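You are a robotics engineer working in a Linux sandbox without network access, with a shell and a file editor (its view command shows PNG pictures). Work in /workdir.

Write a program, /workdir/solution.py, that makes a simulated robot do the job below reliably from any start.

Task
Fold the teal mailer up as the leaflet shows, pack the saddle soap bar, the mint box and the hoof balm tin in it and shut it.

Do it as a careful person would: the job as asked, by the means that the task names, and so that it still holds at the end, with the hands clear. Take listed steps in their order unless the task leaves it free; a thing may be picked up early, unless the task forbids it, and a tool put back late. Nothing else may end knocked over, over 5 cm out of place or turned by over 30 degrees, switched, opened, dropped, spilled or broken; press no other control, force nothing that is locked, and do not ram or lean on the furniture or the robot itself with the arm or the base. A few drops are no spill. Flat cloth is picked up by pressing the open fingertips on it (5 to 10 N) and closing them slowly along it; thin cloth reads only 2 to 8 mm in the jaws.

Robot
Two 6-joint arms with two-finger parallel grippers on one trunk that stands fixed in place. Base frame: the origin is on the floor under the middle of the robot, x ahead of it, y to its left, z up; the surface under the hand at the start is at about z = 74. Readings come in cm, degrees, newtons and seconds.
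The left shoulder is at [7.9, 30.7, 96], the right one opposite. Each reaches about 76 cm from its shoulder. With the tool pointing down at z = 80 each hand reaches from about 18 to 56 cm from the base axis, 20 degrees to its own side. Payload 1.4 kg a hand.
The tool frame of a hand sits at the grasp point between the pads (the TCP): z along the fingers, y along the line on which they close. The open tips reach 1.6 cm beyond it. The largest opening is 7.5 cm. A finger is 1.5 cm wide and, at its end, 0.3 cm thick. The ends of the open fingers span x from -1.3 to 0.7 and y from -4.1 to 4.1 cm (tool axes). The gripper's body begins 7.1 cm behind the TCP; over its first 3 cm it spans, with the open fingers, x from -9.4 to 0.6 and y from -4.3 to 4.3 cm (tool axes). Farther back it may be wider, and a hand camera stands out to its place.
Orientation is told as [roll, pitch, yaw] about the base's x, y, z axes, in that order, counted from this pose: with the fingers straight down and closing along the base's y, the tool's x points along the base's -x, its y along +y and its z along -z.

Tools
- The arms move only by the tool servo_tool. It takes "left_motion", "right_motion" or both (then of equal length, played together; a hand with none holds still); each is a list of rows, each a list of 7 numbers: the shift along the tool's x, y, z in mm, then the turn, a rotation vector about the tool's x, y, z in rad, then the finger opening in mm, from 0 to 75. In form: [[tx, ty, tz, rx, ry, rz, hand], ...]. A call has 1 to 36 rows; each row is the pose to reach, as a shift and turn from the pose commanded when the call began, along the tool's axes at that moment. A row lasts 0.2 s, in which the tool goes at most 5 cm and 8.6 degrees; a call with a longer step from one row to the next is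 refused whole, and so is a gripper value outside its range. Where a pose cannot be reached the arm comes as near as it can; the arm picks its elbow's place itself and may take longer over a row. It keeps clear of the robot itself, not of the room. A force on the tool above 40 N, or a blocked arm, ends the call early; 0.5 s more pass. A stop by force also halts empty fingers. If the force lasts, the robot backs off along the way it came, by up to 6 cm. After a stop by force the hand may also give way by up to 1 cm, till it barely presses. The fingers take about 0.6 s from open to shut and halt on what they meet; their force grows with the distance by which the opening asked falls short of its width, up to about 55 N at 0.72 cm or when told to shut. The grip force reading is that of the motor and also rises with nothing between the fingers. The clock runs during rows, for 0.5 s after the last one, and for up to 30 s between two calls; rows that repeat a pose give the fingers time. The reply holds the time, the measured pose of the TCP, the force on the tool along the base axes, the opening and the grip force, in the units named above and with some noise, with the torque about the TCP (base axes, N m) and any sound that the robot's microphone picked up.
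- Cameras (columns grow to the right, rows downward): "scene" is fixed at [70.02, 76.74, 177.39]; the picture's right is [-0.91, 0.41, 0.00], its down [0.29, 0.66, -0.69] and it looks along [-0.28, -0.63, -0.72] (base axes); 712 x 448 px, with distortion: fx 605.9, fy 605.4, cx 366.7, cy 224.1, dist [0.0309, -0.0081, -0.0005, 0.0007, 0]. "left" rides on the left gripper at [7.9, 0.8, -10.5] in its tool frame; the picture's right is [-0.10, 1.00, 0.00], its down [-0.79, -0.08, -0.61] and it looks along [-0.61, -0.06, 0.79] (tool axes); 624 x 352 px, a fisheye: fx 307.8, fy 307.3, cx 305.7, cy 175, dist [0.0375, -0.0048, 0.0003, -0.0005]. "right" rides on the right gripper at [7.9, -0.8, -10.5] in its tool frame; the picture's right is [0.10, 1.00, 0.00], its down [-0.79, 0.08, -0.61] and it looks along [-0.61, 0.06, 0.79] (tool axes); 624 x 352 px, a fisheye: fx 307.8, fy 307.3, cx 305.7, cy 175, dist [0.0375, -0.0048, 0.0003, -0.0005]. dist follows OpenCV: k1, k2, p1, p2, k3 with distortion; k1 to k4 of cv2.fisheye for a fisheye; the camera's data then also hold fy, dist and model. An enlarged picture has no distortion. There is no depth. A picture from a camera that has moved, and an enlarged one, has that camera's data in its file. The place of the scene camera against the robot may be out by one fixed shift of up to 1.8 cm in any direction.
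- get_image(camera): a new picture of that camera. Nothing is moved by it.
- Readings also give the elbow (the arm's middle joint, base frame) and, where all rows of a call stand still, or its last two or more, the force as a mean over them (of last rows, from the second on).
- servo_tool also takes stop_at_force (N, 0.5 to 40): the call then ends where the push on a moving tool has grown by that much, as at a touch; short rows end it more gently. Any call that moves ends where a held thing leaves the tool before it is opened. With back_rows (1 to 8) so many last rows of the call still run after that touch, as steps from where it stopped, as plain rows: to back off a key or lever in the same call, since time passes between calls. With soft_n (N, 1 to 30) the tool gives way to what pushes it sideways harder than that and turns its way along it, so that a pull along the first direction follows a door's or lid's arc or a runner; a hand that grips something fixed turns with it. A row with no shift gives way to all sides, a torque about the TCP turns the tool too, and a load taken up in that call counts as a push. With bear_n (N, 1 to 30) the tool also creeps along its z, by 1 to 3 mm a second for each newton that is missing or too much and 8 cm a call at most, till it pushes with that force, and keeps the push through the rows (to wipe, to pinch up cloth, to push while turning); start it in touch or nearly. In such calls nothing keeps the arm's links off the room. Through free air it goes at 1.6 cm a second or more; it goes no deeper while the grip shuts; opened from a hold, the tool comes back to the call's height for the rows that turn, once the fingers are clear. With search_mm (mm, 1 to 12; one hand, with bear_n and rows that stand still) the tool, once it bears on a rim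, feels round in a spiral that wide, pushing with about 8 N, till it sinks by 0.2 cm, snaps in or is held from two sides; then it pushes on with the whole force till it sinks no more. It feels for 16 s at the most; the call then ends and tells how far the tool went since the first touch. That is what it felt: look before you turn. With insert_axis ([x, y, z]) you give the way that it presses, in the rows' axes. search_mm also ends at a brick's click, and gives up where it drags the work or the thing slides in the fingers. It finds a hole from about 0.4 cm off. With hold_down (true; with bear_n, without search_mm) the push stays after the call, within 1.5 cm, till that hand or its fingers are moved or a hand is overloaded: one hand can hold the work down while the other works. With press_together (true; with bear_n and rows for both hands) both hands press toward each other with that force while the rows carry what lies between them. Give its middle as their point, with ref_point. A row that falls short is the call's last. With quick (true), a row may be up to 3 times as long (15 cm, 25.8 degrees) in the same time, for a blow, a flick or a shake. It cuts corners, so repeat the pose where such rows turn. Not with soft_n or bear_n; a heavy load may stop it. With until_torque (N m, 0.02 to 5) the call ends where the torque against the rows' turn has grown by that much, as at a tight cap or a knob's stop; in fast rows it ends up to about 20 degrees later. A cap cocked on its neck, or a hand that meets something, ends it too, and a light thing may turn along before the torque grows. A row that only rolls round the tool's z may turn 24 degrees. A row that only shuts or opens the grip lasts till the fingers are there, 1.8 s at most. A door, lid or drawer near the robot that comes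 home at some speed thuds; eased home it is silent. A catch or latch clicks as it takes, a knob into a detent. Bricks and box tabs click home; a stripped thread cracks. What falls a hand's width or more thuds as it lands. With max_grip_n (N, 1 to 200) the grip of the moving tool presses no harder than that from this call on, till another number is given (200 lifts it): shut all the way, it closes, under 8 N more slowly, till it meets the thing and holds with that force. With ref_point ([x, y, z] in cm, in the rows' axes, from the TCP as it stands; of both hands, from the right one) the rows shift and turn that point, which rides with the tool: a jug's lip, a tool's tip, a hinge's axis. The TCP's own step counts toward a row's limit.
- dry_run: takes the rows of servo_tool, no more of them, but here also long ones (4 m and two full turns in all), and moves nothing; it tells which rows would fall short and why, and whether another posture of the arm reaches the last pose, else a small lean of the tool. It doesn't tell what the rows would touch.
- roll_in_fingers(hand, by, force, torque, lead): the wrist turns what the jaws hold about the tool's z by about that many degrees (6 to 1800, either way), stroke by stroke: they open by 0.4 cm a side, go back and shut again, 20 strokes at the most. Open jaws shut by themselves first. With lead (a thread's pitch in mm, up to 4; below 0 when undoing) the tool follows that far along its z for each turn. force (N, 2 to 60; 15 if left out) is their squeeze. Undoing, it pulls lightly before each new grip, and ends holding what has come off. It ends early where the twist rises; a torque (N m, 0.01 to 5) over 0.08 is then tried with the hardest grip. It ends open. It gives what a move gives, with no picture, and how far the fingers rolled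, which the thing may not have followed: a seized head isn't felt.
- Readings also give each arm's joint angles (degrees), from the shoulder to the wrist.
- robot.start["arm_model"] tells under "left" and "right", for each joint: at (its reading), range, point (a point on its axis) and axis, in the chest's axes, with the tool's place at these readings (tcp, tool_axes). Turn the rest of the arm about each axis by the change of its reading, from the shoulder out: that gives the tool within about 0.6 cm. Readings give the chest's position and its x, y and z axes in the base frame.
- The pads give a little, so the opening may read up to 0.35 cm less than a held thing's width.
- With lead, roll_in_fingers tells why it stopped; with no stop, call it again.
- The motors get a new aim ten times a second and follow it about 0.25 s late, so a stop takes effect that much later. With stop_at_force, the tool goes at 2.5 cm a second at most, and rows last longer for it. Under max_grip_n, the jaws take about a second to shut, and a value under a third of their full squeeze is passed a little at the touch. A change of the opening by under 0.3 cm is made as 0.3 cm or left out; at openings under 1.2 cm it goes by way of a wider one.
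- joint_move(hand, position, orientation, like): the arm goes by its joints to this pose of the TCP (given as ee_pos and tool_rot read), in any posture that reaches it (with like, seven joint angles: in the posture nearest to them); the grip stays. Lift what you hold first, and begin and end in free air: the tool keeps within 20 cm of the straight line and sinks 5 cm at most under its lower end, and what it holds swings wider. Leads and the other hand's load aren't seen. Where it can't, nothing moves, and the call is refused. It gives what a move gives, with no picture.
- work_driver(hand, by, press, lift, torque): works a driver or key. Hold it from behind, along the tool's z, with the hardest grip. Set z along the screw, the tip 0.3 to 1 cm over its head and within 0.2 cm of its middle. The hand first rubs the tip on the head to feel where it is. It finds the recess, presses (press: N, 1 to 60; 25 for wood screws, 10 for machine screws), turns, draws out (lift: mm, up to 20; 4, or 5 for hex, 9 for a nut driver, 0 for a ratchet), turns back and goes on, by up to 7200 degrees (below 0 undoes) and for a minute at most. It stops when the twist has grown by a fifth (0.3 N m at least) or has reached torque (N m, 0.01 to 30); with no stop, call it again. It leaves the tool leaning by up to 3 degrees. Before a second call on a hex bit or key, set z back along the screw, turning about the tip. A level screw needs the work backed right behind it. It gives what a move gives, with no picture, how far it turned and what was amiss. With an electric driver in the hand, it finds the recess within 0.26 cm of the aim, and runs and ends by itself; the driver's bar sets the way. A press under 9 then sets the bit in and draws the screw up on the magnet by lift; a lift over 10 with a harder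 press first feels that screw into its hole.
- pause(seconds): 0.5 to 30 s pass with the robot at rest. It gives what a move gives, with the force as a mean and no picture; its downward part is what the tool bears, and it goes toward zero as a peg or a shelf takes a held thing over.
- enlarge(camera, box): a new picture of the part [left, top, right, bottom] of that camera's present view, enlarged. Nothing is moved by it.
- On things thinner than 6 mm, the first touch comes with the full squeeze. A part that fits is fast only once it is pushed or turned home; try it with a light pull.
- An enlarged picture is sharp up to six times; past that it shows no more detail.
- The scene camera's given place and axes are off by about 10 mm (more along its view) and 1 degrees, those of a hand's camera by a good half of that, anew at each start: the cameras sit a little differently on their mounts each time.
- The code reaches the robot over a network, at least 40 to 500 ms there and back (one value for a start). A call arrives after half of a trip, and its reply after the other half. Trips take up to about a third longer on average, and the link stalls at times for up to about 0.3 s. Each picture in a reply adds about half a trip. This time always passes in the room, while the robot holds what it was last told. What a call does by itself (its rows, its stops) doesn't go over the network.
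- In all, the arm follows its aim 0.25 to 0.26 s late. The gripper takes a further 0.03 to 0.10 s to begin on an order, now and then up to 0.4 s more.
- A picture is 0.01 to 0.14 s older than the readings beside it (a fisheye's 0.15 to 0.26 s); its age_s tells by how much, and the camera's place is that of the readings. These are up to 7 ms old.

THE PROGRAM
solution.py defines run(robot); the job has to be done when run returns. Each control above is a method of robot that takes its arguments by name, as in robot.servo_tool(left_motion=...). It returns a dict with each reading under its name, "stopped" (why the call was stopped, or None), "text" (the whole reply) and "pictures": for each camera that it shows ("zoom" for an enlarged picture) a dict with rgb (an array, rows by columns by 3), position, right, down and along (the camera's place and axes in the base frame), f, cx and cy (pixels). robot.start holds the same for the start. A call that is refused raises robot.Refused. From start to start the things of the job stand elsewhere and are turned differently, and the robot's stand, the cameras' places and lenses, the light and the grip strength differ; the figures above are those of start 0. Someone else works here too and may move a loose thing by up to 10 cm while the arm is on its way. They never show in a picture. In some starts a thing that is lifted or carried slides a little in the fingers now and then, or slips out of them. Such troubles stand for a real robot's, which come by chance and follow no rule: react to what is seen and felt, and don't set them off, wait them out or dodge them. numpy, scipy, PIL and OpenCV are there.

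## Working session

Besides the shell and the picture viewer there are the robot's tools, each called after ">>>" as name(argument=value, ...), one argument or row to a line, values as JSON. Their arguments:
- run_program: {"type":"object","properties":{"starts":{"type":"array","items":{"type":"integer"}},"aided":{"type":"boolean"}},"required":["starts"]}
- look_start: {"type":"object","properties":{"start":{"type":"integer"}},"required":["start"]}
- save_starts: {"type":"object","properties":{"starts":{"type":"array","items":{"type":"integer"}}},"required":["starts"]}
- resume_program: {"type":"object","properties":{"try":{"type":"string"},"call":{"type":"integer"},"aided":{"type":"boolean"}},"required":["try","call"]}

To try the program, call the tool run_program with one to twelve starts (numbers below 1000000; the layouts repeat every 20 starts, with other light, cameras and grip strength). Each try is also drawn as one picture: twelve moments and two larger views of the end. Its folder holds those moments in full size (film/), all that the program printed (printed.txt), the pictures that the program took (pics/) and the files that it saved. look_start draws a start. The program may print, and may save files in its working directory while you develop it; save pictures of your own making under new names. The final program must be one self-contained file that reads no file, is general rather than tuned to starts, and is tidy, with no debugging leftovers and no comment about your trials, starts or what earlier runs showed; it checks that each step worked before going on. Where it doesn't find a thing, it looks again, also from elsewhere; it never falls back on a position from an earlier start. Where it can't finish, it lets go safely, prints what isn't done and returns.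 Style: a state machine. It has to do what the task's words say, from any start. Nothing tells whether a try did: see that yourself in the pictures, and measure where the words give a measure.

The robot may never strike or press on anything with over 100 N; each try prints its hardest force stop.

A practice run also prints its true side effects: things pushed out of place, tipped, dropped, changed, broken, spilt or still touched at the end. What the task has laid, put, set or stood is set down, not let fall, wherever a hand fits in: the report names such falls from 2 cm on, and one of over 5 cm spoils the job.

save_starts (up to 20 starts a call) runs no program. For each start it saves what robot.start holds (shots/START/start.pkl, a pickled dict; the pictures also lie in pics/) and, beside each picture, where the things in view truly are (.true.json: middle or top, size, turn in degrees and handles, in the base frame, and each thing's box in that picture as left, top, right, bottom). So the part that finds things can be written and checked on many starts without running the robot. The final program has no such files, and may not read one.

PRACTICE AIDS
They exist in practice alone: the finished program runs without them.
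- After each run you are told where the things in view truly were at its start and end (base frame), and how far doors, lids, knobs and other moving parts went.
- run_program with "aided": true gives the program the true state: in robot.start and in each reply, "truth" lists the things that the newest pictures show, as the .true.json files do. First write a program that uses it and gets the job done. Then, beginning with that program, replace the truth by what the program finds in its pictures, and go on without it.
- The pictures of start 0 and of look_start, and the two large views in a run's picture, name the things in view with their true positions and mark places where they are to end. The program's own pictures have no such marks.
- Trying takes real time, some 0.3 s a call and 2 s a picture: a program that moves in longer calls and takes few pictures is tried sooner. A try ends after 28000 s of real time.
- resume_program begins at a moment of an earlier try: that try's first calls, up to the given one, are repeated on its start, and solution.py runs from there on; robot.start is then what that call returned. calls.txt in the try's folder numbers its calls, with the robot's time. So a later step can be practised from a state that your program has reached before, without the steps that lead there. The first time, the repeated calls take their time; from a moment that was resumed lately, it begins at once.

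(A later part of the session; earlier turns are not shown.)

```bash
cd /workdir; cat src/c_rig.py src/e_items.py
```

```text
# ---------------------------------------------------------------- motion

Pose = namedtuple('Pose', 'tip R gap push at', defaults=(0.0, np.zeros(3), TIP))
Pose.__doc__ = """Place of the point between the fingertips, attitude, opening, and the push on the work
with the point of the tool where it acts."""

ROW_SHIFT, ROW_TURN, ROWS_IN_CALL = 4.8, 8.2, 36


def between(a, b, part):
    R = rotvec(part * logrot(b.R @ a.R.T)) @ a.R
    return Pose(a.tip + part * (b.tip - a.tip), R, *(x + part * (y - x) for x, y in zip(a[2:], b[2:])))


def turn_between(a, b):
    return np.linalg.norm(logrot(a @ b.T))


def read_pose(reply, hand, gap):
    R = Rotation.from_euler('xyz', reply[hand + '_tool_rot'], degrees=True).as_matrix() @ DOWN
    return Pose(vec(*reply[hand + '_ee_pos']), R, gap)


class Hand(Arm):
    """Turns wanted poses and pushes into aims for the soft, sticky joints."""

    def __init__(self, hand, start):
        super().__init__(hand, start)
        self.name = hand
        self.take_over(start, min(start[hand + '_finger_gap'], 7.5))

    def take_over(self, reply, gap):
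        """Goes on from where the arm is read to be, as at the start and after a stop."""
        self.aim, self.lead = read_pose(reply, self.name, gap), np.zeros(6)
        self.recalibrated(reply)

    def recalibrated(self, reply):
        self.pose = self.measured(reply)._replace(gap=self.aim.gap)
        self.q = self.joints(self.pose)[0]

    def measured(self, reply):
        q = read_joints(reply, self.name)
        chain = forward(self.side, q + self.deviation(q, self.lead))
        return Pose(chain.tcp + chain.R @ TIP, chain.R, reply[self.name + '_finger_gap'])

    def joints(self, pose):
        return inverse(self.side, pose.tip - pose.R @ TIP, pose.R)

    def ease(self, *poses):
        """How easily all these poses are taken up; below 0, one is out of reach or too near the trunk."""
        solutions = [(*self.joints(pose), pose.gap) for pose in poses]
        return min(min(margin - 4, 5 * (trunk_clearance(self.side, q, gap) - 0.7)) for q, margin, gap in solutions)

    def sweep(self, pose):
        """A path to the pose that turns each joint evenly, and so stays within its range."""
        chains = forward(self.side, np.linspace(self.q, self.joints(pose)[0], 9)[1:-1])
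        gaps = np.linspace(self.pose.gap, pose.gap, 9)[1:-1]
        return [Pose(tcp + R @ TIP, R, gap) for tcp, R, gap in zip(chains.tcp, chains.R, gaps)] + [pose]

    def aim_at(self, pose):
        """The pose of the TCP to ask for, so that the tool takes up this pose and pushes as it tells."""
        q = self.joints(pose)[0]
        self.lead = np.clip(self.lead + 6 * (q - self.q), -DEAD_BAND, DEAD_BAND)
        self.q, self.pose = q, pose
        chain = forward(self.side, q)
        give = joint_torques(chain, chain.tcp + chain.R @ pose.at, pose.push) / STIFFNESS
        q = np.clip(q - self.deviation(q, self.lead) + self.lead - DROOP + give, JOINT_LOW, JOINT_HIGH)
        return Pose(*forward(self.side, q)[:2], pose.gap)

    def row(self, aim):
        shift, turn = self.aim.R.T @ (aim.tip - self.aim.tip), logrot(self.aim.R.T @ aim.R)
        return [*map(float, np.r_[10 * shift, np.radians(turn), np.clip(10 * aim.gap, 0, 75)])]


class Rig:
    """Both arms and their cameras."""

    def __init__(self, robot):
        self.robot, self.reply = robot, robot.start
        self.hands = {hand: Hand(hand, robot.start) for hand in HANDS}
        self.clicks, self.laden, self.adrift = 0, None, False

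    def move(self, paths, speed=2.5, turn=5.0, rest=0, **options):
        """Takes each hand through its poses, in straight lines and in step with the other hand.
        speed and turn are per row of 0.2 s; rest rows at the end let the arm catch up."""
        legs = max(map(len, paths.values()))
        paths = {hand: [self.hands[hand].pose, *path] + path[-1:] * (legs - len(path)) for hand, path in paths.items()}
        steps = {hand: [] for hand in paths}
        for leg in range(legs):
            ends = {hand: path[leg:leg + 2] for hand, path in paths.items()}
            count = int(np.ceil(max(max(np.linalg.norm(b.tip - a.tip) / speed, turn_between(a.R, b.R) / turn,
                                        np.linalg.norm(b.push - a.push) / 2.5, abs(b.gap - a.gap) / speed / 2, 0.5)
                                    for a, b in ends.values())))
            for hand, (a, b) in ends.items():
                steps[hand] += [between(a, b, (i + 1) / count) for i in range(count)]
        self.play({hand: poses + poses[-1:] * rest for hand, poses in steps.items()}, **options)

    def play(self, steps, **options):
        if any(self.hands[hand].joints(pose)[1] < -1 for hand, poses in steps.items() for pose in poses):
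            raise Setback('a pose is out of reach')
        aims = [{hand: self.hands[hand].aim_at(pose) for hand, pose in zip(steps, poses)}
                for poses in zip(*steps.values())]
        while aims:
            aims = self.send(aims, options)

    def send(self, aims, options):
        """Sends as many of the aims as fit into one call and gives those that are still to go."""
        before = {hand: arm.aim for hand, arm in self.hands.items()}
        rows, last = [], before
        for aim in aims:
            count = 1 + int(max(max(np.linalg.norm(pose.tip - last[hand].tip) / ROW_SHIFT,
                                    turn_between(pose.R, last[hand].R) / ROW_TURN) for hand, pose in aim.items()))
            rows += [{hand: between(last[hand], pose, (i + 1) / count) for hand, pose in aim.items()}
                     for i in range(count)]
            last = aim
        sent = rows[:ROWS_IN_CALL]
        self.note(self.robot.servo_tool(**options, **{hand + '_motion': [self.hands[hand].row(row[hand]) for row in sent]
                                                      for hand in sent[0]}))
        for hand, aim in sent[-1].items():
            self.hands[hand].aim = aim
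        trouble = self.reply['stopped'] or ('short by' in self.reply['text'] and 'an arm fell short')
        if not trouble:
            return rows[ROWS_IN_CALL:]
        self.adrift = not self.reply['stopped']
        row = re.search(r'row (\d+)', trouble)
        if row and 'left the tool' in trouble and not self.laden:
            for hand, arm in self.hands.items():
                arm.aim = read_pose(self.reply, hand, arm.aim.gap)
            return [{**before, **aim} for aim in rows[min(int(row[1]), len(sent)) - 1:]]
        for arm in self.hands.values():
            arm.take_over(self.reply, arm.aim.gap)
        raise Setback(trouble)

    def note(self, reply):
        self.reply = reply
        self.clicks += 'click' in reply['text'].lower()

    def regain(self):
        """After a row fell short the commanded pose is unknown; a move by joints sets it anew."""
        for hand, arm in self.hands.items():
            orientation = Rotation.from_matrix(arm.aim.R @ DOWN).as_euler('xyz', degrees=True)
            self.note(self.robot.joint_move(hand=hand, position=arm.aim.tip.tolist(), orientation=orientation.tolist(),
                                            like=self.reply[hand + '_joint angles']))
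        self.adrift = False

    def wait(self, seconds=0.5):
        self.note(self.robot.pause(seconds=seconds))

    def at(self, hand):
        return self.hands[hand].measured(self.reply)

    def view(self, hand, picture=None):
        picture = picture or self.robot.get_image(camera=hand)['pictures'][hand]
        arm = self.hands[hand]
        R = picture_axes(picture) @ arm.seat[1].T
        q = inverse(arm.side, picture['position'] - R @ arm.seat[0], R)[0]
        return View(hand, picture, q, arm.lead, arm.camera(q + arm.deviation(q, arm.lead)))


# ---------------------------------------------------------------- carrying

GRIP_FORCE = 10
GRIP_HEIGHT = 0.6       # of the fingertips above what the thing lies on
LEANS = (12, 20, 28, 35)
Grasp = namedtuple('Grasp', 'hand heading lean')


def over(centre, heading, lean, height, gap, back=0.0):
    """The pose at a thing that lies along heading, with the tips leaning that way; back is along the fingers."""
    R = rot(EZ, heading - 90) @ tool(0, (0, lean))
    return Pose(vec(*centre[:2], TABLE + height) - back * R[:, 2], R, gap)


def bearing(hand, point):
    """The direction from the arm's foot to the point."""
    x, y, _ = (point - arm_base(SIDE[hand])).T
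    return np.degrees(np.arctan2(y, x))


def hand_for(point):
    return 'left' if point[1] > 0 else 'right'


def footprint(item, centre, heading):
    """Points round the rim of a thing that lies there."""
    rim = np.array([(x, y, 0) for x in (-0.5, 0, 0.5) for y in (-0.5, 0.5)]) * vec(item.length, item.width, 0)
    return centre[..., None, :] + rim @ rot(EZ, -heading)


def card_clearance(mailer, poses):
    """How far the gripper's body and its camera keep from the mailer in these poses."""
    rim = mailer.place(RIM_PANEL[::4], RIM_POINT[::4])
    balls = np.array([pose.tip + (HULL[:, :3] - TIP) @ pose.R.T for pose in poses])
    return (np.linalg.norm(balls[..., None, :] - rim, axis=-1).min(-1) - HULL[:, 3]).min()


class Carrier:
    """Takes the loose things up, carries them and sets them down."""

    def __init__(self, rig):
        self.rig = rig

    def travel(self, hand, pose, height):
        """Goes to the pose by way of the point above it at that height."""
        high = pose._replace(tip=vec(*pose.tip[:2], max(TABLE + height, pose.tip[2])))
        self.rig.move({hand: self.rig.hands[hand].sweep(high) + [pose]}, speed=3.5, turn=7, rest=4)

    def plan_grasp(self, item, spot, mailer, leans):
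        hand = hand_for(spot.centre)
        outward = bearing(hand, spot.centre)
        headings = outward + np.arange(-90, 91, 30) if item.length == item.width else spot.heading + vec(0, 180)

        def merit(grasp):
            poses = [over(spot.centre, *grasp[1:], GRIP_HEIGHT + rise, 7.5, back) for rise, back in ((0, 0), (0, 8), (4, 0), (5, 8))]
            ease = min(self.rig.hands[hand].ease(*poses), 4 * (card_clearance(mailer, poses) - 1))
            return min(ease, 12) - grasp.lean / 10 - abs(wrap(grasp.heading - outward)) / 90 if ease > 0 else -np.inf

        best = max((Grasp(hand, heading, lean) for heading in headings for lean in leans), key=merit)
        return best if np.isfinite(merit(best)) else None

    def hover(self, grasp, spot):
        self.travel(grasp.hand, over(spot.centre, *grasp[1:], GRIP_HEIGHT, 7.5, 8), 13)

    def reach_round(self, grasp, spot):
        self.rig.move({grasp.hand: [over(spot.centre, *grasp[1:], GRIP_HEIGHT, 7.5, back) for back in (3, 0)]},
                      speed=1.4, rest=3)

    def back_off(self, hand):
        pose = self.rig.hands[hand].pose
        self.rig.move({hand: [pose._replace(tip=pose.tip + 7 * EZ)]}, rest=3)

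    def take(self, item, grasp, spot):
        """Grips the thing and lifts it a little."""
        def pose(gap, rise=0.0):
            return over(spot.centre, *grasp[1:], GRIP_HEIGHT + rise, gap)

        self.rig.move({grasp.hand: [pose(item.width + 2.2)]}, speed=1.4)
        self.rig.move({grasp.hand: [pose(0)]}, speed=4, rest=3, max_grip_n=GRIP_FORCE)
        self.rig.laden = grasp.hand
        self.check_hold(item, grasp.hand)
        self.rig.move({grasp.hand: [pose(0, 2)]}, speed=1.2)
        self.check_hold(item, grasp.hand)

    def check_hold(self, item, hand):
        if not -0.7 < self.rig.at(hand).gap - item.width < 0.5:
            raise Setback(f'the {item.name} is not in the fingers')

    def set_down(self, item, grasp, centre, floor=0.0, slide=NO_PUSH):
        """Lowers the thing at centre, slides it on by so much, and lets go."""
        def pose(gap, rise=0.0, back=0.0, slid=1):
            return over(centre + slid * slide, *grasp[1:], floor + GRIP_HEIGHT + rise, gap, back)

        self.check_hold(item, grasp.hand)
        self.rig.move({grasp.hand: [pose(0, 2.5, slid=0), pose(0, 0.7, slid=0), pose(0, 0.4), pose(0),
                                    pose(0)._replace(push=-1.5 * EZ)]}, speed=1, rest=2)
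        self.rig.laden = None
        self.rig.move({grasp.hand: [pose(item.width + 0.9)]}, speed=4, rest=3)
        self.rig.move({grasp.hand: [pose(item.width + 0.9, 2.5), pose(item.width + 0.9, 2.5, 6)]}, speed=1.5, rest=4)

    def put_aside(self, hand):
        """Lowers what the hand may still hold till it lies on something, and lets go."""
        pose = self.rig.hands[hand].pose
        self.rig.laden = None
        if self.rig.at(hand).gap > 1:
            self.rig.move({hand: [pose._replace(tip=vec(*pose.tip[:2], TABLE + GRIP_HEIGHT))]}, speed=1, rest=2)

    def fetch(self, item, spot, goal, mailer):
        """Slides a thing that can't be gripped where it lies toward goal, under a fingertip."""
        hand, way = hand_for(spot.centre), goal - spot.centre
        start = vec(*spot.centre[:2], TABLE + item.height)
        way = unit(way * vec(1, 1, 0)) * min(np.linalg.norm(way), 12)

        def poses(R):
            return [Pose(start + 5 * EZ, R), Pose(start + EZ, R), Pose(start, R, 0, -4 * EZ),
                    *(Pose(start + part * way, R, 0, 1.5 * unit(way) - 4 * EZ) for part in (0.05, 1)),
                    Pose(start + way, R), Pose(start + way + 6 * EZ, R)]

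        R = max((rot(EZ, bearing(hand, start) - 90) @ tool(yaw, (0, lean))
                 for lean in (15, 30, 0, 45, -15) for yaw in (0, 60, -60, 90, -90)),
                key=lambda R: min(self.rig.hands[hand].ease(*poses(R)), 4 * (card_clearance(mailer, poses(R)) - 1), 12))
        self.travel(hand, poses(R)[0], 13)
        self.rig.move({hand: poses(R)[1:]}, speed=0.8)
        return spot._replace(centre=spot.centre + way)
```

```bash
cd /workdir; cat src/d_moves.py
```

```text
# ---------------------------------------------------------------- strokes

NO_PUSH = np.zeros(3)
OUTER_PAD = vec(0, -3.75, 1.6)
CORNER = vec(0.7, 0, 1.6)
SQUARE = Mailer({'x': 38.5, 'y': 0, 'yaw': -90})
STRADDLE = tool(90, (-30, 0))
HELD_SLOPE = 80     # of the lid while a hand holds it
SET_TIME = 7        # s for which a crease is held bent, so that it springs back less


def swing(out, up, angle):
    """A flap's direction and its normal, once it is turned by angle from out toward up."""
    return cosd(angle) * out + sind(angle) * up, cosd(angle) * up - sind(angle) * out


def steps(first, last, step):
    return np.linspace(first, last, 1 + int(np.ceil(abs(last - first) / step)))


class Moves:
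    """The strokes that fold the card. Their poses are told in the mailer's frame as for the right hand,
    by the place of the tool's point that does the work, and are mirrored for the left hand."""

    def __init__(self, rig, mailer):
        self.rig, self.mailer = rig, mailer

    def placed(self, hand, pose, mailer=None):
        mailer, side = mailer or self.mailer, SIDE[hand]
        mirror, at = vec(side, 1, 1), pose.at * vec(1, side, 1)
        R = mailer.R @ (mirror[:, None] * pose.R * vec(1, side, 1))
        return Pose(mailer.world(mirror * pose.tip) - R @ (at - TIP), R, pose.gap, mailer.R @ (mirror * pose.push), at)

    def go(self, hand, *poses, **options):
        self.rig.move({hand: [self.placed(hand, pose) for pose in poses]}, **options)

    def where(self, hand):
        pose = self.rig.at(hand)
        return self.mailer.local(pose.tip + pose.R @ (self.rig.hands[hand].pose.at - TIP)) * vec(SIDE[hand], 1, 1)

    def shut(self, hand, force=200):
        """Shuts the jaws where they are and gives the width that they hold."""
        self.rig.move({hand: [self.rig.hands[hand].pose._replace(gap=0)]}, speed=4, rest=3, max_grip_n=force)
        return self.rig.at(hand).gap

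    def pinch(self, hand, what):
        """Shuts the jaws on one layer of card, once the hand has got to where it was sent."""
        if np.linalg.norm(self.rig.at(hand).tip - self.rig.hands[hand].pose.tip) > 1.8 or not 0.05 < self.shut(hand) < 0.7:
            raise Setback(f'the {what} is not in the fingers')

    def hold(self, hand, x, y, force=22, above=5, lean=(-38, 0), brace=0.0):
        """Presses the fingertips on card that lies flat; brace is the share that pushes toward the other hand."""
        def pose(z, push=0):
            return Pose(vec(x, y, z), tool(90, lean), 0, -push * vec(brace, 0, 1))

        self.go(hand, pose(above))
        self.go(hand, pose(1.2), pose(0.4), pose(0.4, force), speed=1.2, rest=1)

    def clasp(self, hand, x=4.0, force=18, height=1.8, opening=5.5):
        """Pinches the front wall, which holds it upright, and presses the mailer down by it."""
        def pose(away, gap, push=0):
            return Pose(vec(x, -HALF_DEPTH, height) - away * STRADDLE[:, 2], STRADDLE, gap, -push * EZ)

        self.go(hand, pose(9, opening))
        self.go(hand, pose(0, opening), pose(0, 2), speed=1.2)
        self.pinch(hand, 'front wall')
        self.go(hand, pose(0, 0, force), rest=1)

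    def tilt(self, hand, angle=5):
        """Rolls the clasped mailer toward this hand, so that its far side flap lifts; gives the pose before."""
        before, turn = self.rig.hands[hand].pose, rot(self.mailer.R[:, 1], SIDE[hand] * angle)
        pivot = self.mailer.world(SIDE[hand] * HALF_WIDTH * EX)
        self.rig.move({hand: [before._replace(push=NO_PUSH), Pose(pivot + turn @ (before.tip - pivot), turn @ before.R)]},
                      turn=2, rest=1)
        return before

    def unclasp(self, hand):
        pose = self.rig.hands[hand].pose._replace(push=NO_PUSH)
        free = pose._replace(gap=5)
        self.rig.move({hand: [pose, free, free, free._replace(tip=free.tip - 9 * free.R[:, 2])]}, speed=1.5)

    def let_go(self, hand, rise=5):
        pose = self.rig.hands[hand].pose._replace(push=NO_PUSH)
        self.rig.move({hand: [pose, pose._replace(tip=pose.tip + rise * EZ)]})

    def drag(self, goal, spots):
        """Slides the mailer to goal under both hands' fingertips, each on the handiest of the spots on its side."""
        way = [self.mailer.toward(goal, part) for part in np.linspace(0, 1, 5)]

        def press(hand, spot, mailer, z=CARD, force=0, pull=NO_PUSH):
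            R = self.placed(hand, Pose(EX, tool(80, (-24, 4))), SQUARE).R
            return Pose(mailer.world(vec(SIDE[hand] * spot[0], spot[1], z)), R, 0, pull - force * EZ)

        def handiness(hand, spot):
            poses = [press(hand, spot, mailer) for mailer in way]
            return min(self.rig.hands[hand].ease(*poses), 25, *(2 * (-SIDE[hand] * pose.tip[1]) + 10 for pose in poses))

        chosen = {hand: max(spots, key=lambda spot: handiness(hand, spot)) for hand in HANDS}

        def run(*stages, **options):
            self.rig.move({hand: [press(hand, spot, *stage) for stage in stages] for hand, spot in chosen.items()},
                          **options)

        def pulled(hand, spot):
            pull = 2.5 * unit(press(hand, spot, way[-1]).tip - press(hand, spot, way[0]).tip)
            return [press(hand, spot, mailer, CARD, 5, pull) for mailer in way] + [press(hand, spot, way[-1], CARD, 3)]

        run((way[0], 14), (way[0], 4), speed=3)
        run((way[0], 1.2), (way[0], CARD), (way[0], CARD, 5), speed=1, rest=1)
        self.rig.move({hand: pulled(hand, spot) for hand, spot in chosen.items()}, speed=0.7, turn=2, rest=2)
        self.mailer = way[-1]
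        run((way[-1], CARD), (way[-1], 12), speed=2)

    def drag_by_wall(self, hand, goal):
        """Slides the mailer to goal by its front wall."""
        self.clasp(hand, force=2, height=3, opening=4)
        held = self.rig.hands[hand].pose
        tip, R = self.mailer.local(held.tip), self.mailer.R.T @ held.R
        way = [self.mailer.toward(goal, part) for part in np.linspace(0, 1, 5)]
        self.rig.move({hand: [held._replace(tip=mailer.world(tip), R=mailer.R @ R) for mailer in way]},
                      speed=0.7, turn=2, rest=2)
        self.mailer = way[-1]
        self.unclasp(hand)

    def scoop(self, hand, hinge, length, lean, peak, press=10):
        """Presses a pad against a flat flap's cut edge and carries that edge up along its arc."""
        def pose(place, push=NO_PUSH):
            return Pose(place, tool(0, lean), 3.5, push, TIP - 1.75 * EY)

        def arc(angle):
            push = -press * swing(EX, EZ, angle / 2)[0] + min(angle / 6, 1.5) * EZ
            return pose(hinge + length * swing(EX, EZ, angle)[0], push)

        landing = hinge + (length + 0.7) * EX
        self.go(hand, pose(landing + 3 * EZ))
        self.go(hand, pose(landing + EZ), pose(landing + 0.2 * EZ), pose(landing + 0.2 * EZ, -3 * EZ),
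                speed=0.6, rest=2)
        hinge = hinge + self.where(hand)[2] * EZ
        self.go(hand, pose(arc(0).tip, -2 * EX - 3 * EZ), pose(arc(0).tip, -press * EX - 3 * EZ), arc(0), speed=0.3)
        for angle in steps(16, peak + 26, 5):
            self.go(hand, arc(angle), speed=0.3, rest=1)
            out, _, up = self.where(hand) - hinge
            if up > length * sind(peak) or np.hypot(out, up) < length - 2:
                break
        self.go(hand, pose(arc(peak).tip), pose(landing + 0.7 * EX + up * EZ), speed=1)
        return np.hypot(out, up) > length - 2

    def scoop_wing(self, hand):
        return self.scoop(hand, vec(WING_HINGE, 17.2, 0), WING_END - WING_HINGE, (-10, 15), 24)

    @staticmethod
    def shovel(hinge, angle, push=0.0, x=6.8):
        """The lower pad under the lid, which is raised by angle about the crease at Y = hinge."""
        along, normal = swing(EY, EZ, angle)
        R = rot(EX, angle / 3) @ rot(EZ, -12) @ tool(0, (-70 - min(angle / 6, 5), 0))
        return Pose(vec(x, hinge, 0.3) + (13.3 - hinge) * along, R, 7.5, push * normal, OUTER_PAD)

    def slide_under_lid(self, hand):
        start, end = self.shovel(0, 0, x=14.5), self.shovel(0, 0, x=6.5)
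        self.go(hand, Pose(vec(18, 13, 6), tool(0, (-35, 15)), 7.5), start._replace(tip=start.tip + vec(1, 0, 4)))
        self.go(hand, start, start._replace(push=-EZ), speed=1, rest=1)
        self.go(hand, end._replace(push=-EZ - 2 * EX), speed=0.7, rest=1)

    def tip_base(self, hand):
        """With the front wall held down, raises all the rest and so breaks the front crease."""
        self.go(hand, *(self.shovel(-HALF_DEPTH, angle, min(angle / 4, 2)) for angle in steps(0, 56, 4)),
                speed=1.4, rest=2)
        self.go(hand, *(self.shovel(-HALF_DEPTH, angle) for angle in steps(56, 0, 7)), speed=2.4)

    def raise_back_wall(self, hand):
        self.go(hand, *(self.shovel(HALF_DEPTH, angle, min(angle / 2, 3.5)) for angle in steps(0, 74, 5)),
                speed=0.8, rest=2)
        self.go(hand, *(self.shovel(HALF_DEPTH, angle) for angle in steps(70, 25, 15)),
                self.shovel(HALF_DEPTH, 25, x=17), speed=1.8)

    def bend_back_wall(self, hand, press=15):
        """Takes the raised lid in the jaws and carries it forward and down, upright as it is. That sets the
        back wall upright and leaves the lid leaning back, out of the way."""
        def pose(wall, lid, gap, push=NO_PUSH, away=0.0):
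            R = rot(EX, max(lid, 70) - 90) @ tool(90, (-64, 0))
            foot, up = vec(6.8, HALF_DEPTH, CARD / 2), swing(EY, EZ, wall)[0]
            tip = foot + HEIGHT * up + 3.7 * swing(EY, EZ, lid)[0] + max(gap - CARD, 0) / 2 * R[:, 1] - away * R[:, 2]
            return Pose(foot + 4 * up, R, gap, push, TIP + R.T @ (foot + 4 * up - tip))

        def carry(wall, force):
            return pose(wall, 75, 0, force * swing(EY, EZ, wall + 15)[1])

        start = min(self.mailer['back'] + self.mailer['lid'] / 4, 76) - 16
        self.go(hand, self.shovel(HALF_DEPTH, start, x=17))
        self.go(hand, self.shovel(HALF_DEPTH, start), speed=1.5)
        self.go(hand, *(self.shovel(HALF_DEPTH, angle, 2.5) for angle in steps(start + 6, 76, 6)), speed=1, rest=1)
        self.go(hand, pose(82, 82, 7.5, -EY), pose(82, 82, 2, -EY), speed=1.2, rest=1)
        self.pinch(hand, 'lid')
        self.go(hand, *(carry(wall, 7) for wall in steps(95, 140, 7)), carry(148, press), speed=0.5, rest=1)
        self.rig.wait(SET_TIME)
        self.go(hand, *(carry(wall, 0) for wall in steps(145, 100, 15)), speed=1)
        self.go(hand, pose(100, 75, 1)._replace(gap=7.5), rest=1)
        self.go(hand, pose(100, 82, 1, away=9)._replace(gap=7.5), speed=2)

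    def right_back_wall(self, hand):
        """Pushes the back wall upright again after the ears have tipped it out."""
        def pose(angle, push=0.0, away=0.0):
            along, normal = swing(EY, EZ, angle)
            place = vec(7.5 + away, HALF_DEPTH, CARD / 2) + 4 * along - 0.8 * normal
            return Pose(place, tool(0, (-70, 0)), 0, push * normal)

        start = self.mailer['back'] - 15
        self.go(hand, pose(start, 0, 9), pose(start))
        self.go(hand, pose(85, 1), pose(99, 2), speed=0.8, rest=2)
        self.go(hand, pose(70), pose(70, 0, 9), speed=1.5)

    def bend_front_wall(self, hand, press=12):
        """Takes the raised edge on the finger's side, then bends the wall over with the tip till it has set."""
        hinge, rest = vec(3, -HALF_DEPTH, CARD / 2), min(self.mailer['front'], 70)

        def pose(angle, push=5.2):
            along, normal = swing(-EY, EZ, angle)
            if angle < 80:
                place, push = hinge + (FRONT_END - HALF_DEPTH) * along - vec(0, 0.65, 2), 0.6 * push * EY
            else:
                place = hinge + 4.6 * along - np.interp(angle, (100, 150), (0.5, 0.25)) * normal
                push = push * swing(-EY, EZ, angle - 10)[1]
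            return Pose(np.maximum(place, vec(-99, -99, 0.3)), tool(90, (-38, 8)), 0, push)

        first, last = pose(rest, 0), pose(72, 0)
        self.go(hand, first._replace(tip=first.tip + vec(0, -1.2, 3)), first._replace(tip=first.tip - 1.2 * EY),
                speed=1.2, rest=1)
        self.go(hand, first, *map(pose, steps(rest, 140, 6)), speed=0.7, rest=2)
        self.go(hand, pose(149, press), speed=0.7)
        self.rig.wait(SET_TIME)
        self.go(hand, *(pose(angle, 0) for angle in steps(146, 72, 12)), last._replace(tip=last.tip + 6 * EZ),
                speed=1.2)

    def fold_ear(self, hand, wall):
        """Circles the ear's hinge with the fingertip, low down, where the push tips the wall least."""
        back = 1 if wall == 'back' else -1
        up, inward = swing(back * EY, EZ, self.mailer[wall])
        hinge = vec(EAR_HINGE, back * HALF_DEPTH, CARD / 2) + 2.0 * up
        rest = min(self.mailer[f'{hand} {wall} ear'], 40)

        def pose(angle, push=0.0, away=0.0):
            along, normal = swing(EX, inward, angle)
            R = rot(EZ, -np.interp(angle, (40, 130), (0, 20 + 20 * back))) @ tool(0, (-61, 0))
            return Pose(hinge + 3.2 * along - 0.6 * normal - away * R[:, 2], R, 0, push * normal)

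        behind = pose(rest - 35)
        behind = behind._replace(tip=behind.tip + (min(rest, 0) / 25 - 0.6 - 0.6 * back) * inward)
        self.go(hand, behind._replace(tip=behind.tip - 7 * behind.R[:, 2]))
        self.go(hand, behind, speed=1.5, rest=1)
        self.go(hand, *(pose(angle, 1.6) for angle in steps(rest - 10, 160 + 8 * back, 12)), speed=0.8)
        self.rig.wait(SET_TIME / 2)
        self.go(hand, *map(pose, steps(150, 65, 20)), pose(65, 0, 8), speed=1.5)

    @staticmethod
    def side_wall(outer, inner, reach):
        """The point on the inner wall's underside at reach from its hinge, and the way into the card there,
        with the outer wall at the angle outer and the inner one at the angle inner to the table."""
        along, normal = swing(EX, EZ, inner)
        corner = (vec(HALF_WIDTH, 0, CARD / 2) + (TOP_HINGE - HALF_WIDTH) * swing(EX, EZ, outer)[0]
                  + (INNER_HINGE - TOP_HINGE) * swing(EX, EZ, max(0.72 * outer + 0.28 * inner, min(inner - 50, 180)))[0])
        return corner + reach * along - CARD / 2 * normal, normal

    def raise_side(self, hand):
        """Slides the lower finger under the side flap while the other hand tilts the mailer, and stands it up."""
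        def pose(outer, inner, push=0.0, away=0.0):
            place, normal = self.side_wall(outer, inner, 2.5)
            R = rot(EY, 68) @ tool(0, (0, 20))
            return Pose(np.maximum(place + vec(away, 0, 0), vec(-99, -99, 0.5)), R, 7.5, push * normal, OUTER_PAD)

        start = pose(0, 0, away=5)
        self.go(hand, start._replace(tip=start.tip + 4 * EZ))
        self.go(hand, start, speed=1.2)
        level = self.tilt(OTHER[hand])
        self.go(hand, pose(0, 0), speed=1, rest=1)
        self.rig.move({OTHER[hand]: [level._replace(push=NO_PUSH), level]})
        self.go(hand, *(pose(angle, 1.1 * angle, min(angle / 10, 1.2)) for angle in steps(5, 90, 8)), speed=1.1, rest=2)
        self.go(hand, pose(90, 120, 1.5), speed=1.1, rest=2)
        self.go(hand, pose(90, 100), pose(70, 80), pose(45, 55), pose(45, 55, away=5), speed=2)

    def roll_side(self, hand):
        """One fingertip leads the inner wall over and down while the other holds the outer wall up."""
        def pose(outer, inner, load=1.0, away=0.0):
            place = self.side_wall(outer, inner, np.interp(inner, (130, 170, 215, 240), (2.2, 1.5, 1.5, 2.3)))[0]
            lean = min((270 - inner) / 2, 60)
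            gap = (HALF_WIDTH + CARD / 2 - place[0]) / cosd(lean) if inner >= 150 else 3.4
            push = vec(np.interp(inner, (85, 115, 150, 180), (-1.3, -3.3, -1.8, 0.7)), 0,
                       np.interp(inner, (100, 120, 155, 225, 245), (0, -1.7, -5.5, -6, 0)))
            return Pose(place + away * EX, rot(EY, lean) @ tool(0, (0, 20)), gap, load * push, TIP + gap / 2 * EY)

        self.go(hand, pose(48, 60, 0, 4), rest=1)
        self.go(hand, pose(48, 60, 0), pose(70, 85), pose(89, 110), speed=1.2, rest=2)
        self.go(hand, *(pose(90, inner) for inner in steps(118, 235, 8)), speed=0.6, turn=4, rest=1)
        return self.where(hand)[0] < EAR_HINGE - 0.6

    def pinch_side(self, inner, lean, reach=4.6, squeeze=0.0, press=0.0):
        """The side wall between the fingers, with the inner fingertip low and the outer finger on its ridge."""
        place, across = self.side_wall(90, inner, reach)[0], swing(EX, EZ, lean)[0]
        ridge = vec(HALF_WIDTH + CARD / 2, 0, HEIGHT + CARD / 2)
        gap = max((ridge - place) @ across, (ridge - place)[0] / cosd(lean))
        return Pose(place + gap / 2 * across, rot(EY, -lean) @ tool(0, (0, 20)), gap - squeeze, -press * EZ)

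    def lock_side(self, hand, press=11, lean=16):
        """Lifts the inner wall's tab along the floor as the jaws close, then draws it down into its slot.
        Tells whether it clicked; the hand stays, and holds the mailer by this wall."""
        clicks = self.rig.clicks
        self.go(hand, self.pinch_side(238, -8, 3), self.pinch_side(240, 5, 4), self.pinch_side(243, lean),
                speed=0.6, turn=4, rest=1)
        self.go(hand, self.pinch_side(250, lean), *(self.pinch_side(inner, lean, squeeze=0.2, press=3) for inner in (258, 270)),
                speed=0.4, rest=2)
        self.go(hand, self.pinch_side(270, 0, squeeze=press / 55, press=press), turn=3, rest=4)
        return self.rig.clicks > clicks

    def straddle_side(self, hand):
        pose = self.pinch_side(238, -8, 3)
        self.go(hand, pose._replace(tip=pose.tip + 7 * EZ), rest=1)
        self.go(hand, pose, speed=1.2)

    def on_lid(self, x, reach, ahead=0.0):
        """The point at reach from the lid's hinge and so far ahead of its inner face."""
        up, inward = swing(EY, EZ, self.mailer['back'] + self.mailer['lid'])
        hinge = vec(x, HALF_DEPTH, CARD / 2) + HEIGHT * swing(EY, EZ, self.mailer['back'])[0]
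        return hinge + reach * up + ahead * inward

    def lid_turn(self, more=0.0):
        """The turn from an upright lid to the lid as it leans."""
        return rot(EX, self.mailer['back'] + self.mailer['lid'] - 90 + more)

    def holding_lid(self, slope, gap=0.0, ahead=0.0, push=0.0, press=0.0, away=0.0):
        """The fingers astride the open lid's side, with the lid at that slope."""
        R = rot(EX, max(slope, HELD_SLOPE) - 90) @ tool(90, (-66, 0))
        along, normal = swing(EY, EZ, slope)
        return Pose(self.on_lid(6.6, 0) + 5.2 * along + ahead * normal - away * R[:, 2], R, gap, push * normal - press * along)

    def clasp_lid(self, hand):
        """Takes the open lid between the fingers from the side and holds it nearly upright."""
        start = min(self.mailer['back'] + self.mailer['lid'], HELD_SLOPE)
        self.go(hand, self.holding_lid(start, 7.5, away=10))
        self.go(hand, self.holding_lid(start, 7.5), speed=1.5)
        self.go(hand, *(self.holding_lid(slope, 4, 1.8, 2.5) for slope in steps(start, HELD_SLOPE + 8, 8)),
                self.holding_lid(HELD_SLOPE, 2), speed=1)
        self.pinch(hand, 'lid')
        self.mailer = self.mailer.but({'lid': HELD_SLOPE - self.mailer['back']})

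    def stand_lid(self, hand):
        """Presses the mailer down by the clasped lid and bends that past the upright, so that it stays standing."""
        self.go(hand, self.holding_lid(HELD_SLOPE, press=6), self.holding_lid(100, push=1, press=6), speed=0.6, turn=4, rest=8)
        self.go(hand, self.holding_lid(88, press=3), self.holding_lid(88), speed=0.8, turn=4)

    def circle(self, hand, pose, hinge, axis, angle, peak, force, **options):
        """Leads a flap round its hinge along pose(angle, push). Each step starts from where the flap is felt
        to be, and the push grows where it lags. Gives the angle that it reached."""
        for _ in range(12):
            goal = min(angle + 30, peak + 4)
            self.go(hand, pose((angle + goal) / 2, force), pose(goal, force), speed=1.2, turn=6, rest=1, **options)
            wanted, found = (np.cross(axis, place - hinge) for place in (pose(goal, force).tip, self.where(hand)))
            lag = np.degrees(np.arctan2(np.cross(found, wanted) @ axis, found @ wanted))
            angle, force = goal - lag, np.clip(force + 0.13 * lag, 1, 13)
            if angle > peak - 5:
                break
        return angle

    def fold_tuck(self, hand, peak):
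        """The rear finger's pad leads the tuck flap over, then its tip bends it on and down. The other hand
        holds the lid, which still gives a little."""
        hinge, slope = self.on_lid(0.5, LID_LENGTH), self.mailer['back'] + self.mailer['lid']

        def pose(angle, push=0.0, behind=0.0, away=0.0):
            along, normal = swing(EY, EZ, slope + angle)
            R = rot(EX, np.clip(slope + angle, 85, 158) - 90) @ tool(90, (-45, 0))
            place = hinge + 3.5 * along - (behind + CARD / 2) * normal + 0.16 * push * normal[1] * EY - away * R[:, 2]
            return Pose(place, R, 4.5, push * normal, CORNER - 2.25 * EY)

        rest = min(self.mailer['tuck'], 70)
        self.go(hand, pose(rest, 0, 2.1, 7))
        self.go(hand, pose(rest, 0, 2.1), speed=1.5, rest=1)
        self.go(hand, pose(rest), *(pose(angle, 5) for angle in steps(rest + 12, 85, 10)), speed=0.5, turn=4)
        self.circle(hand, pose, hinge, EX, 85, peak, 5)
        self.rig.wait(SET_TIME)
        self.go(hand, *map(pose, steps(peak - 10, 82, 15)), pose(82, 0, 1.5), pose(82, 0, 1.5, 7), speed=1.5)

    def fold_wing(self, hand, give, peak):
        """Circles the wing's hinge with the fingertip; at the end the lid gives way by so much."""
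        turn = self.lid_turn()

        def pose(angle, push=0.0, away=0.0):
            along, normal = swing(EX, -turn[:, 1], angle)
            R = rot(turn[:, 2], -np.interp(angle, (40, 130), (8, 42))) @ tool(0, (-72, 0))
            place = self.on_lid(WING_HINGE, 5.2, -np.interp(angle, (110, 160), (0, give))) + 4 * along - 0.15 * normal
            return Pose(place - away * R[:, 2], R, 0, push * normal, CORNER)

        rest = min(self.mailer[f'{hand} wing'], 50)
        self.go(hand, pose(rest - 30, away=7))
        self.go(hand, pose(rest - 30), speed=1.5, rest=1)
        self.circle(hand, pose, self.on_lid(WING_HINGE, 5.2), -turn[:, 2], rest - 5, peak, 2.2)
        self.rig.wait(SET_TIME / 2)
        self.go(hand, *map(pose, steps(peak - 10, 65, 20)), pose(65, 0, 8), speed=1.5)

    @staticmethod
    def on_closing_lid(opening, back_from_edge=0.0):
        """A point on the lid's middle line, with the lid at that angle above the rim."""
        return vec(0.5, HALF_DEPTH, HEIGHT + CARD / 2) + (LID_LENGTH - back_from_edge) * swing(-EY, EZ, opening)[0]

    def opening(self):
        """The lid's angle above the rim."""
        return 180 - self.mailer['back'] - self.mailer['lid']

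    def take_lid(self, hand):
        """One fingertip bends the tuck flap well in and draws the lid over; then the jaws pinch the two."""
        def pose(opening, tuck, gap, push=NO_PUSH, rise=0.0):
            opening = min(opening, self.opening())
            along, normal = swing(EY, EZ, 180 - opening + tuck)
            place = self.on_closing_lid(opening) + 3.4 * along - 0.15 * normal + rise * EZ
            R = rot(EX, np.interp(opening, (35, 60, 70, 100), (25, 0, 0, 8))) @ tool(90, (-35, 0))
            return Pose(place, R, gap, push, CORNER + gap / 2 * EY)

        tuck = self.mailer['tuck']
        self.go(hand, pose(180, tuck, 6, rise=3))
        self.go(hand, pose(180, tuck, 6, rise=0.6), pose(180, tuck, 6, -1.5 * EZ), speed=0.8, rest=1)
        self.go(hand, pose(92, 103, 5.5, -3 * EZ), pose(80, 118, 5, vec(0, 0.5, -4)),
                pose(64, 124, 3.7, vec(0, 0.5, -4.5)), speed=0.4, rest=1)
        self.go(hand, pose(63, 134, 2.8, -4.5 * EZ), speed=0.3, rest=2)

    def pressing_lid(self, opening, force, lean=-8, gap=5):
        """The rear finger on the lid."""
        place = self.on_closing_lid(opening, 3.3) + 0.15 * EZ
        return Pose(place, rot(EX, lean) @ tool(90, (-35, 0)), gap, -force * EZ, CORNER - gap / 2 * EY)

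    def lower_lid(self, hand):
        """Carries the pinched tuck flap in behind the front wall, and leaves the lid under the rear finger."""
        def pinch(opening):
            R = rot(EX, 65 - opening) @ tool(90, (-35, 0))
            place = self.on_closing_lid(opening) + 3.15 * swing(EY, EZ, -opening - 23)[0]
            return Pose(place, R, 2.8, -4.5 * EZ, CORNER)

        self.go(hand, *map(pinch, steps(min(self.opening(), 60), 24, 6)), speed=0.4, turn=2.5, rest=1)
        self.go(hand, self.pressing_lid(23, 4, 36, 3.4), self.pressing_lid(21, 4, 15, 4.5), self.pressing_lid(17, 4),
                speed=0.5, turn=4)

    def press_lid(self, hand, force):
        self.go(hand, self.pressing_lid(8, 5), self.pressing_lid(0, 8), self.pressing_lid(0, force), speed=0.4)
        self.rig.wait(SET_TIME)
        self.let_go(hand)
```

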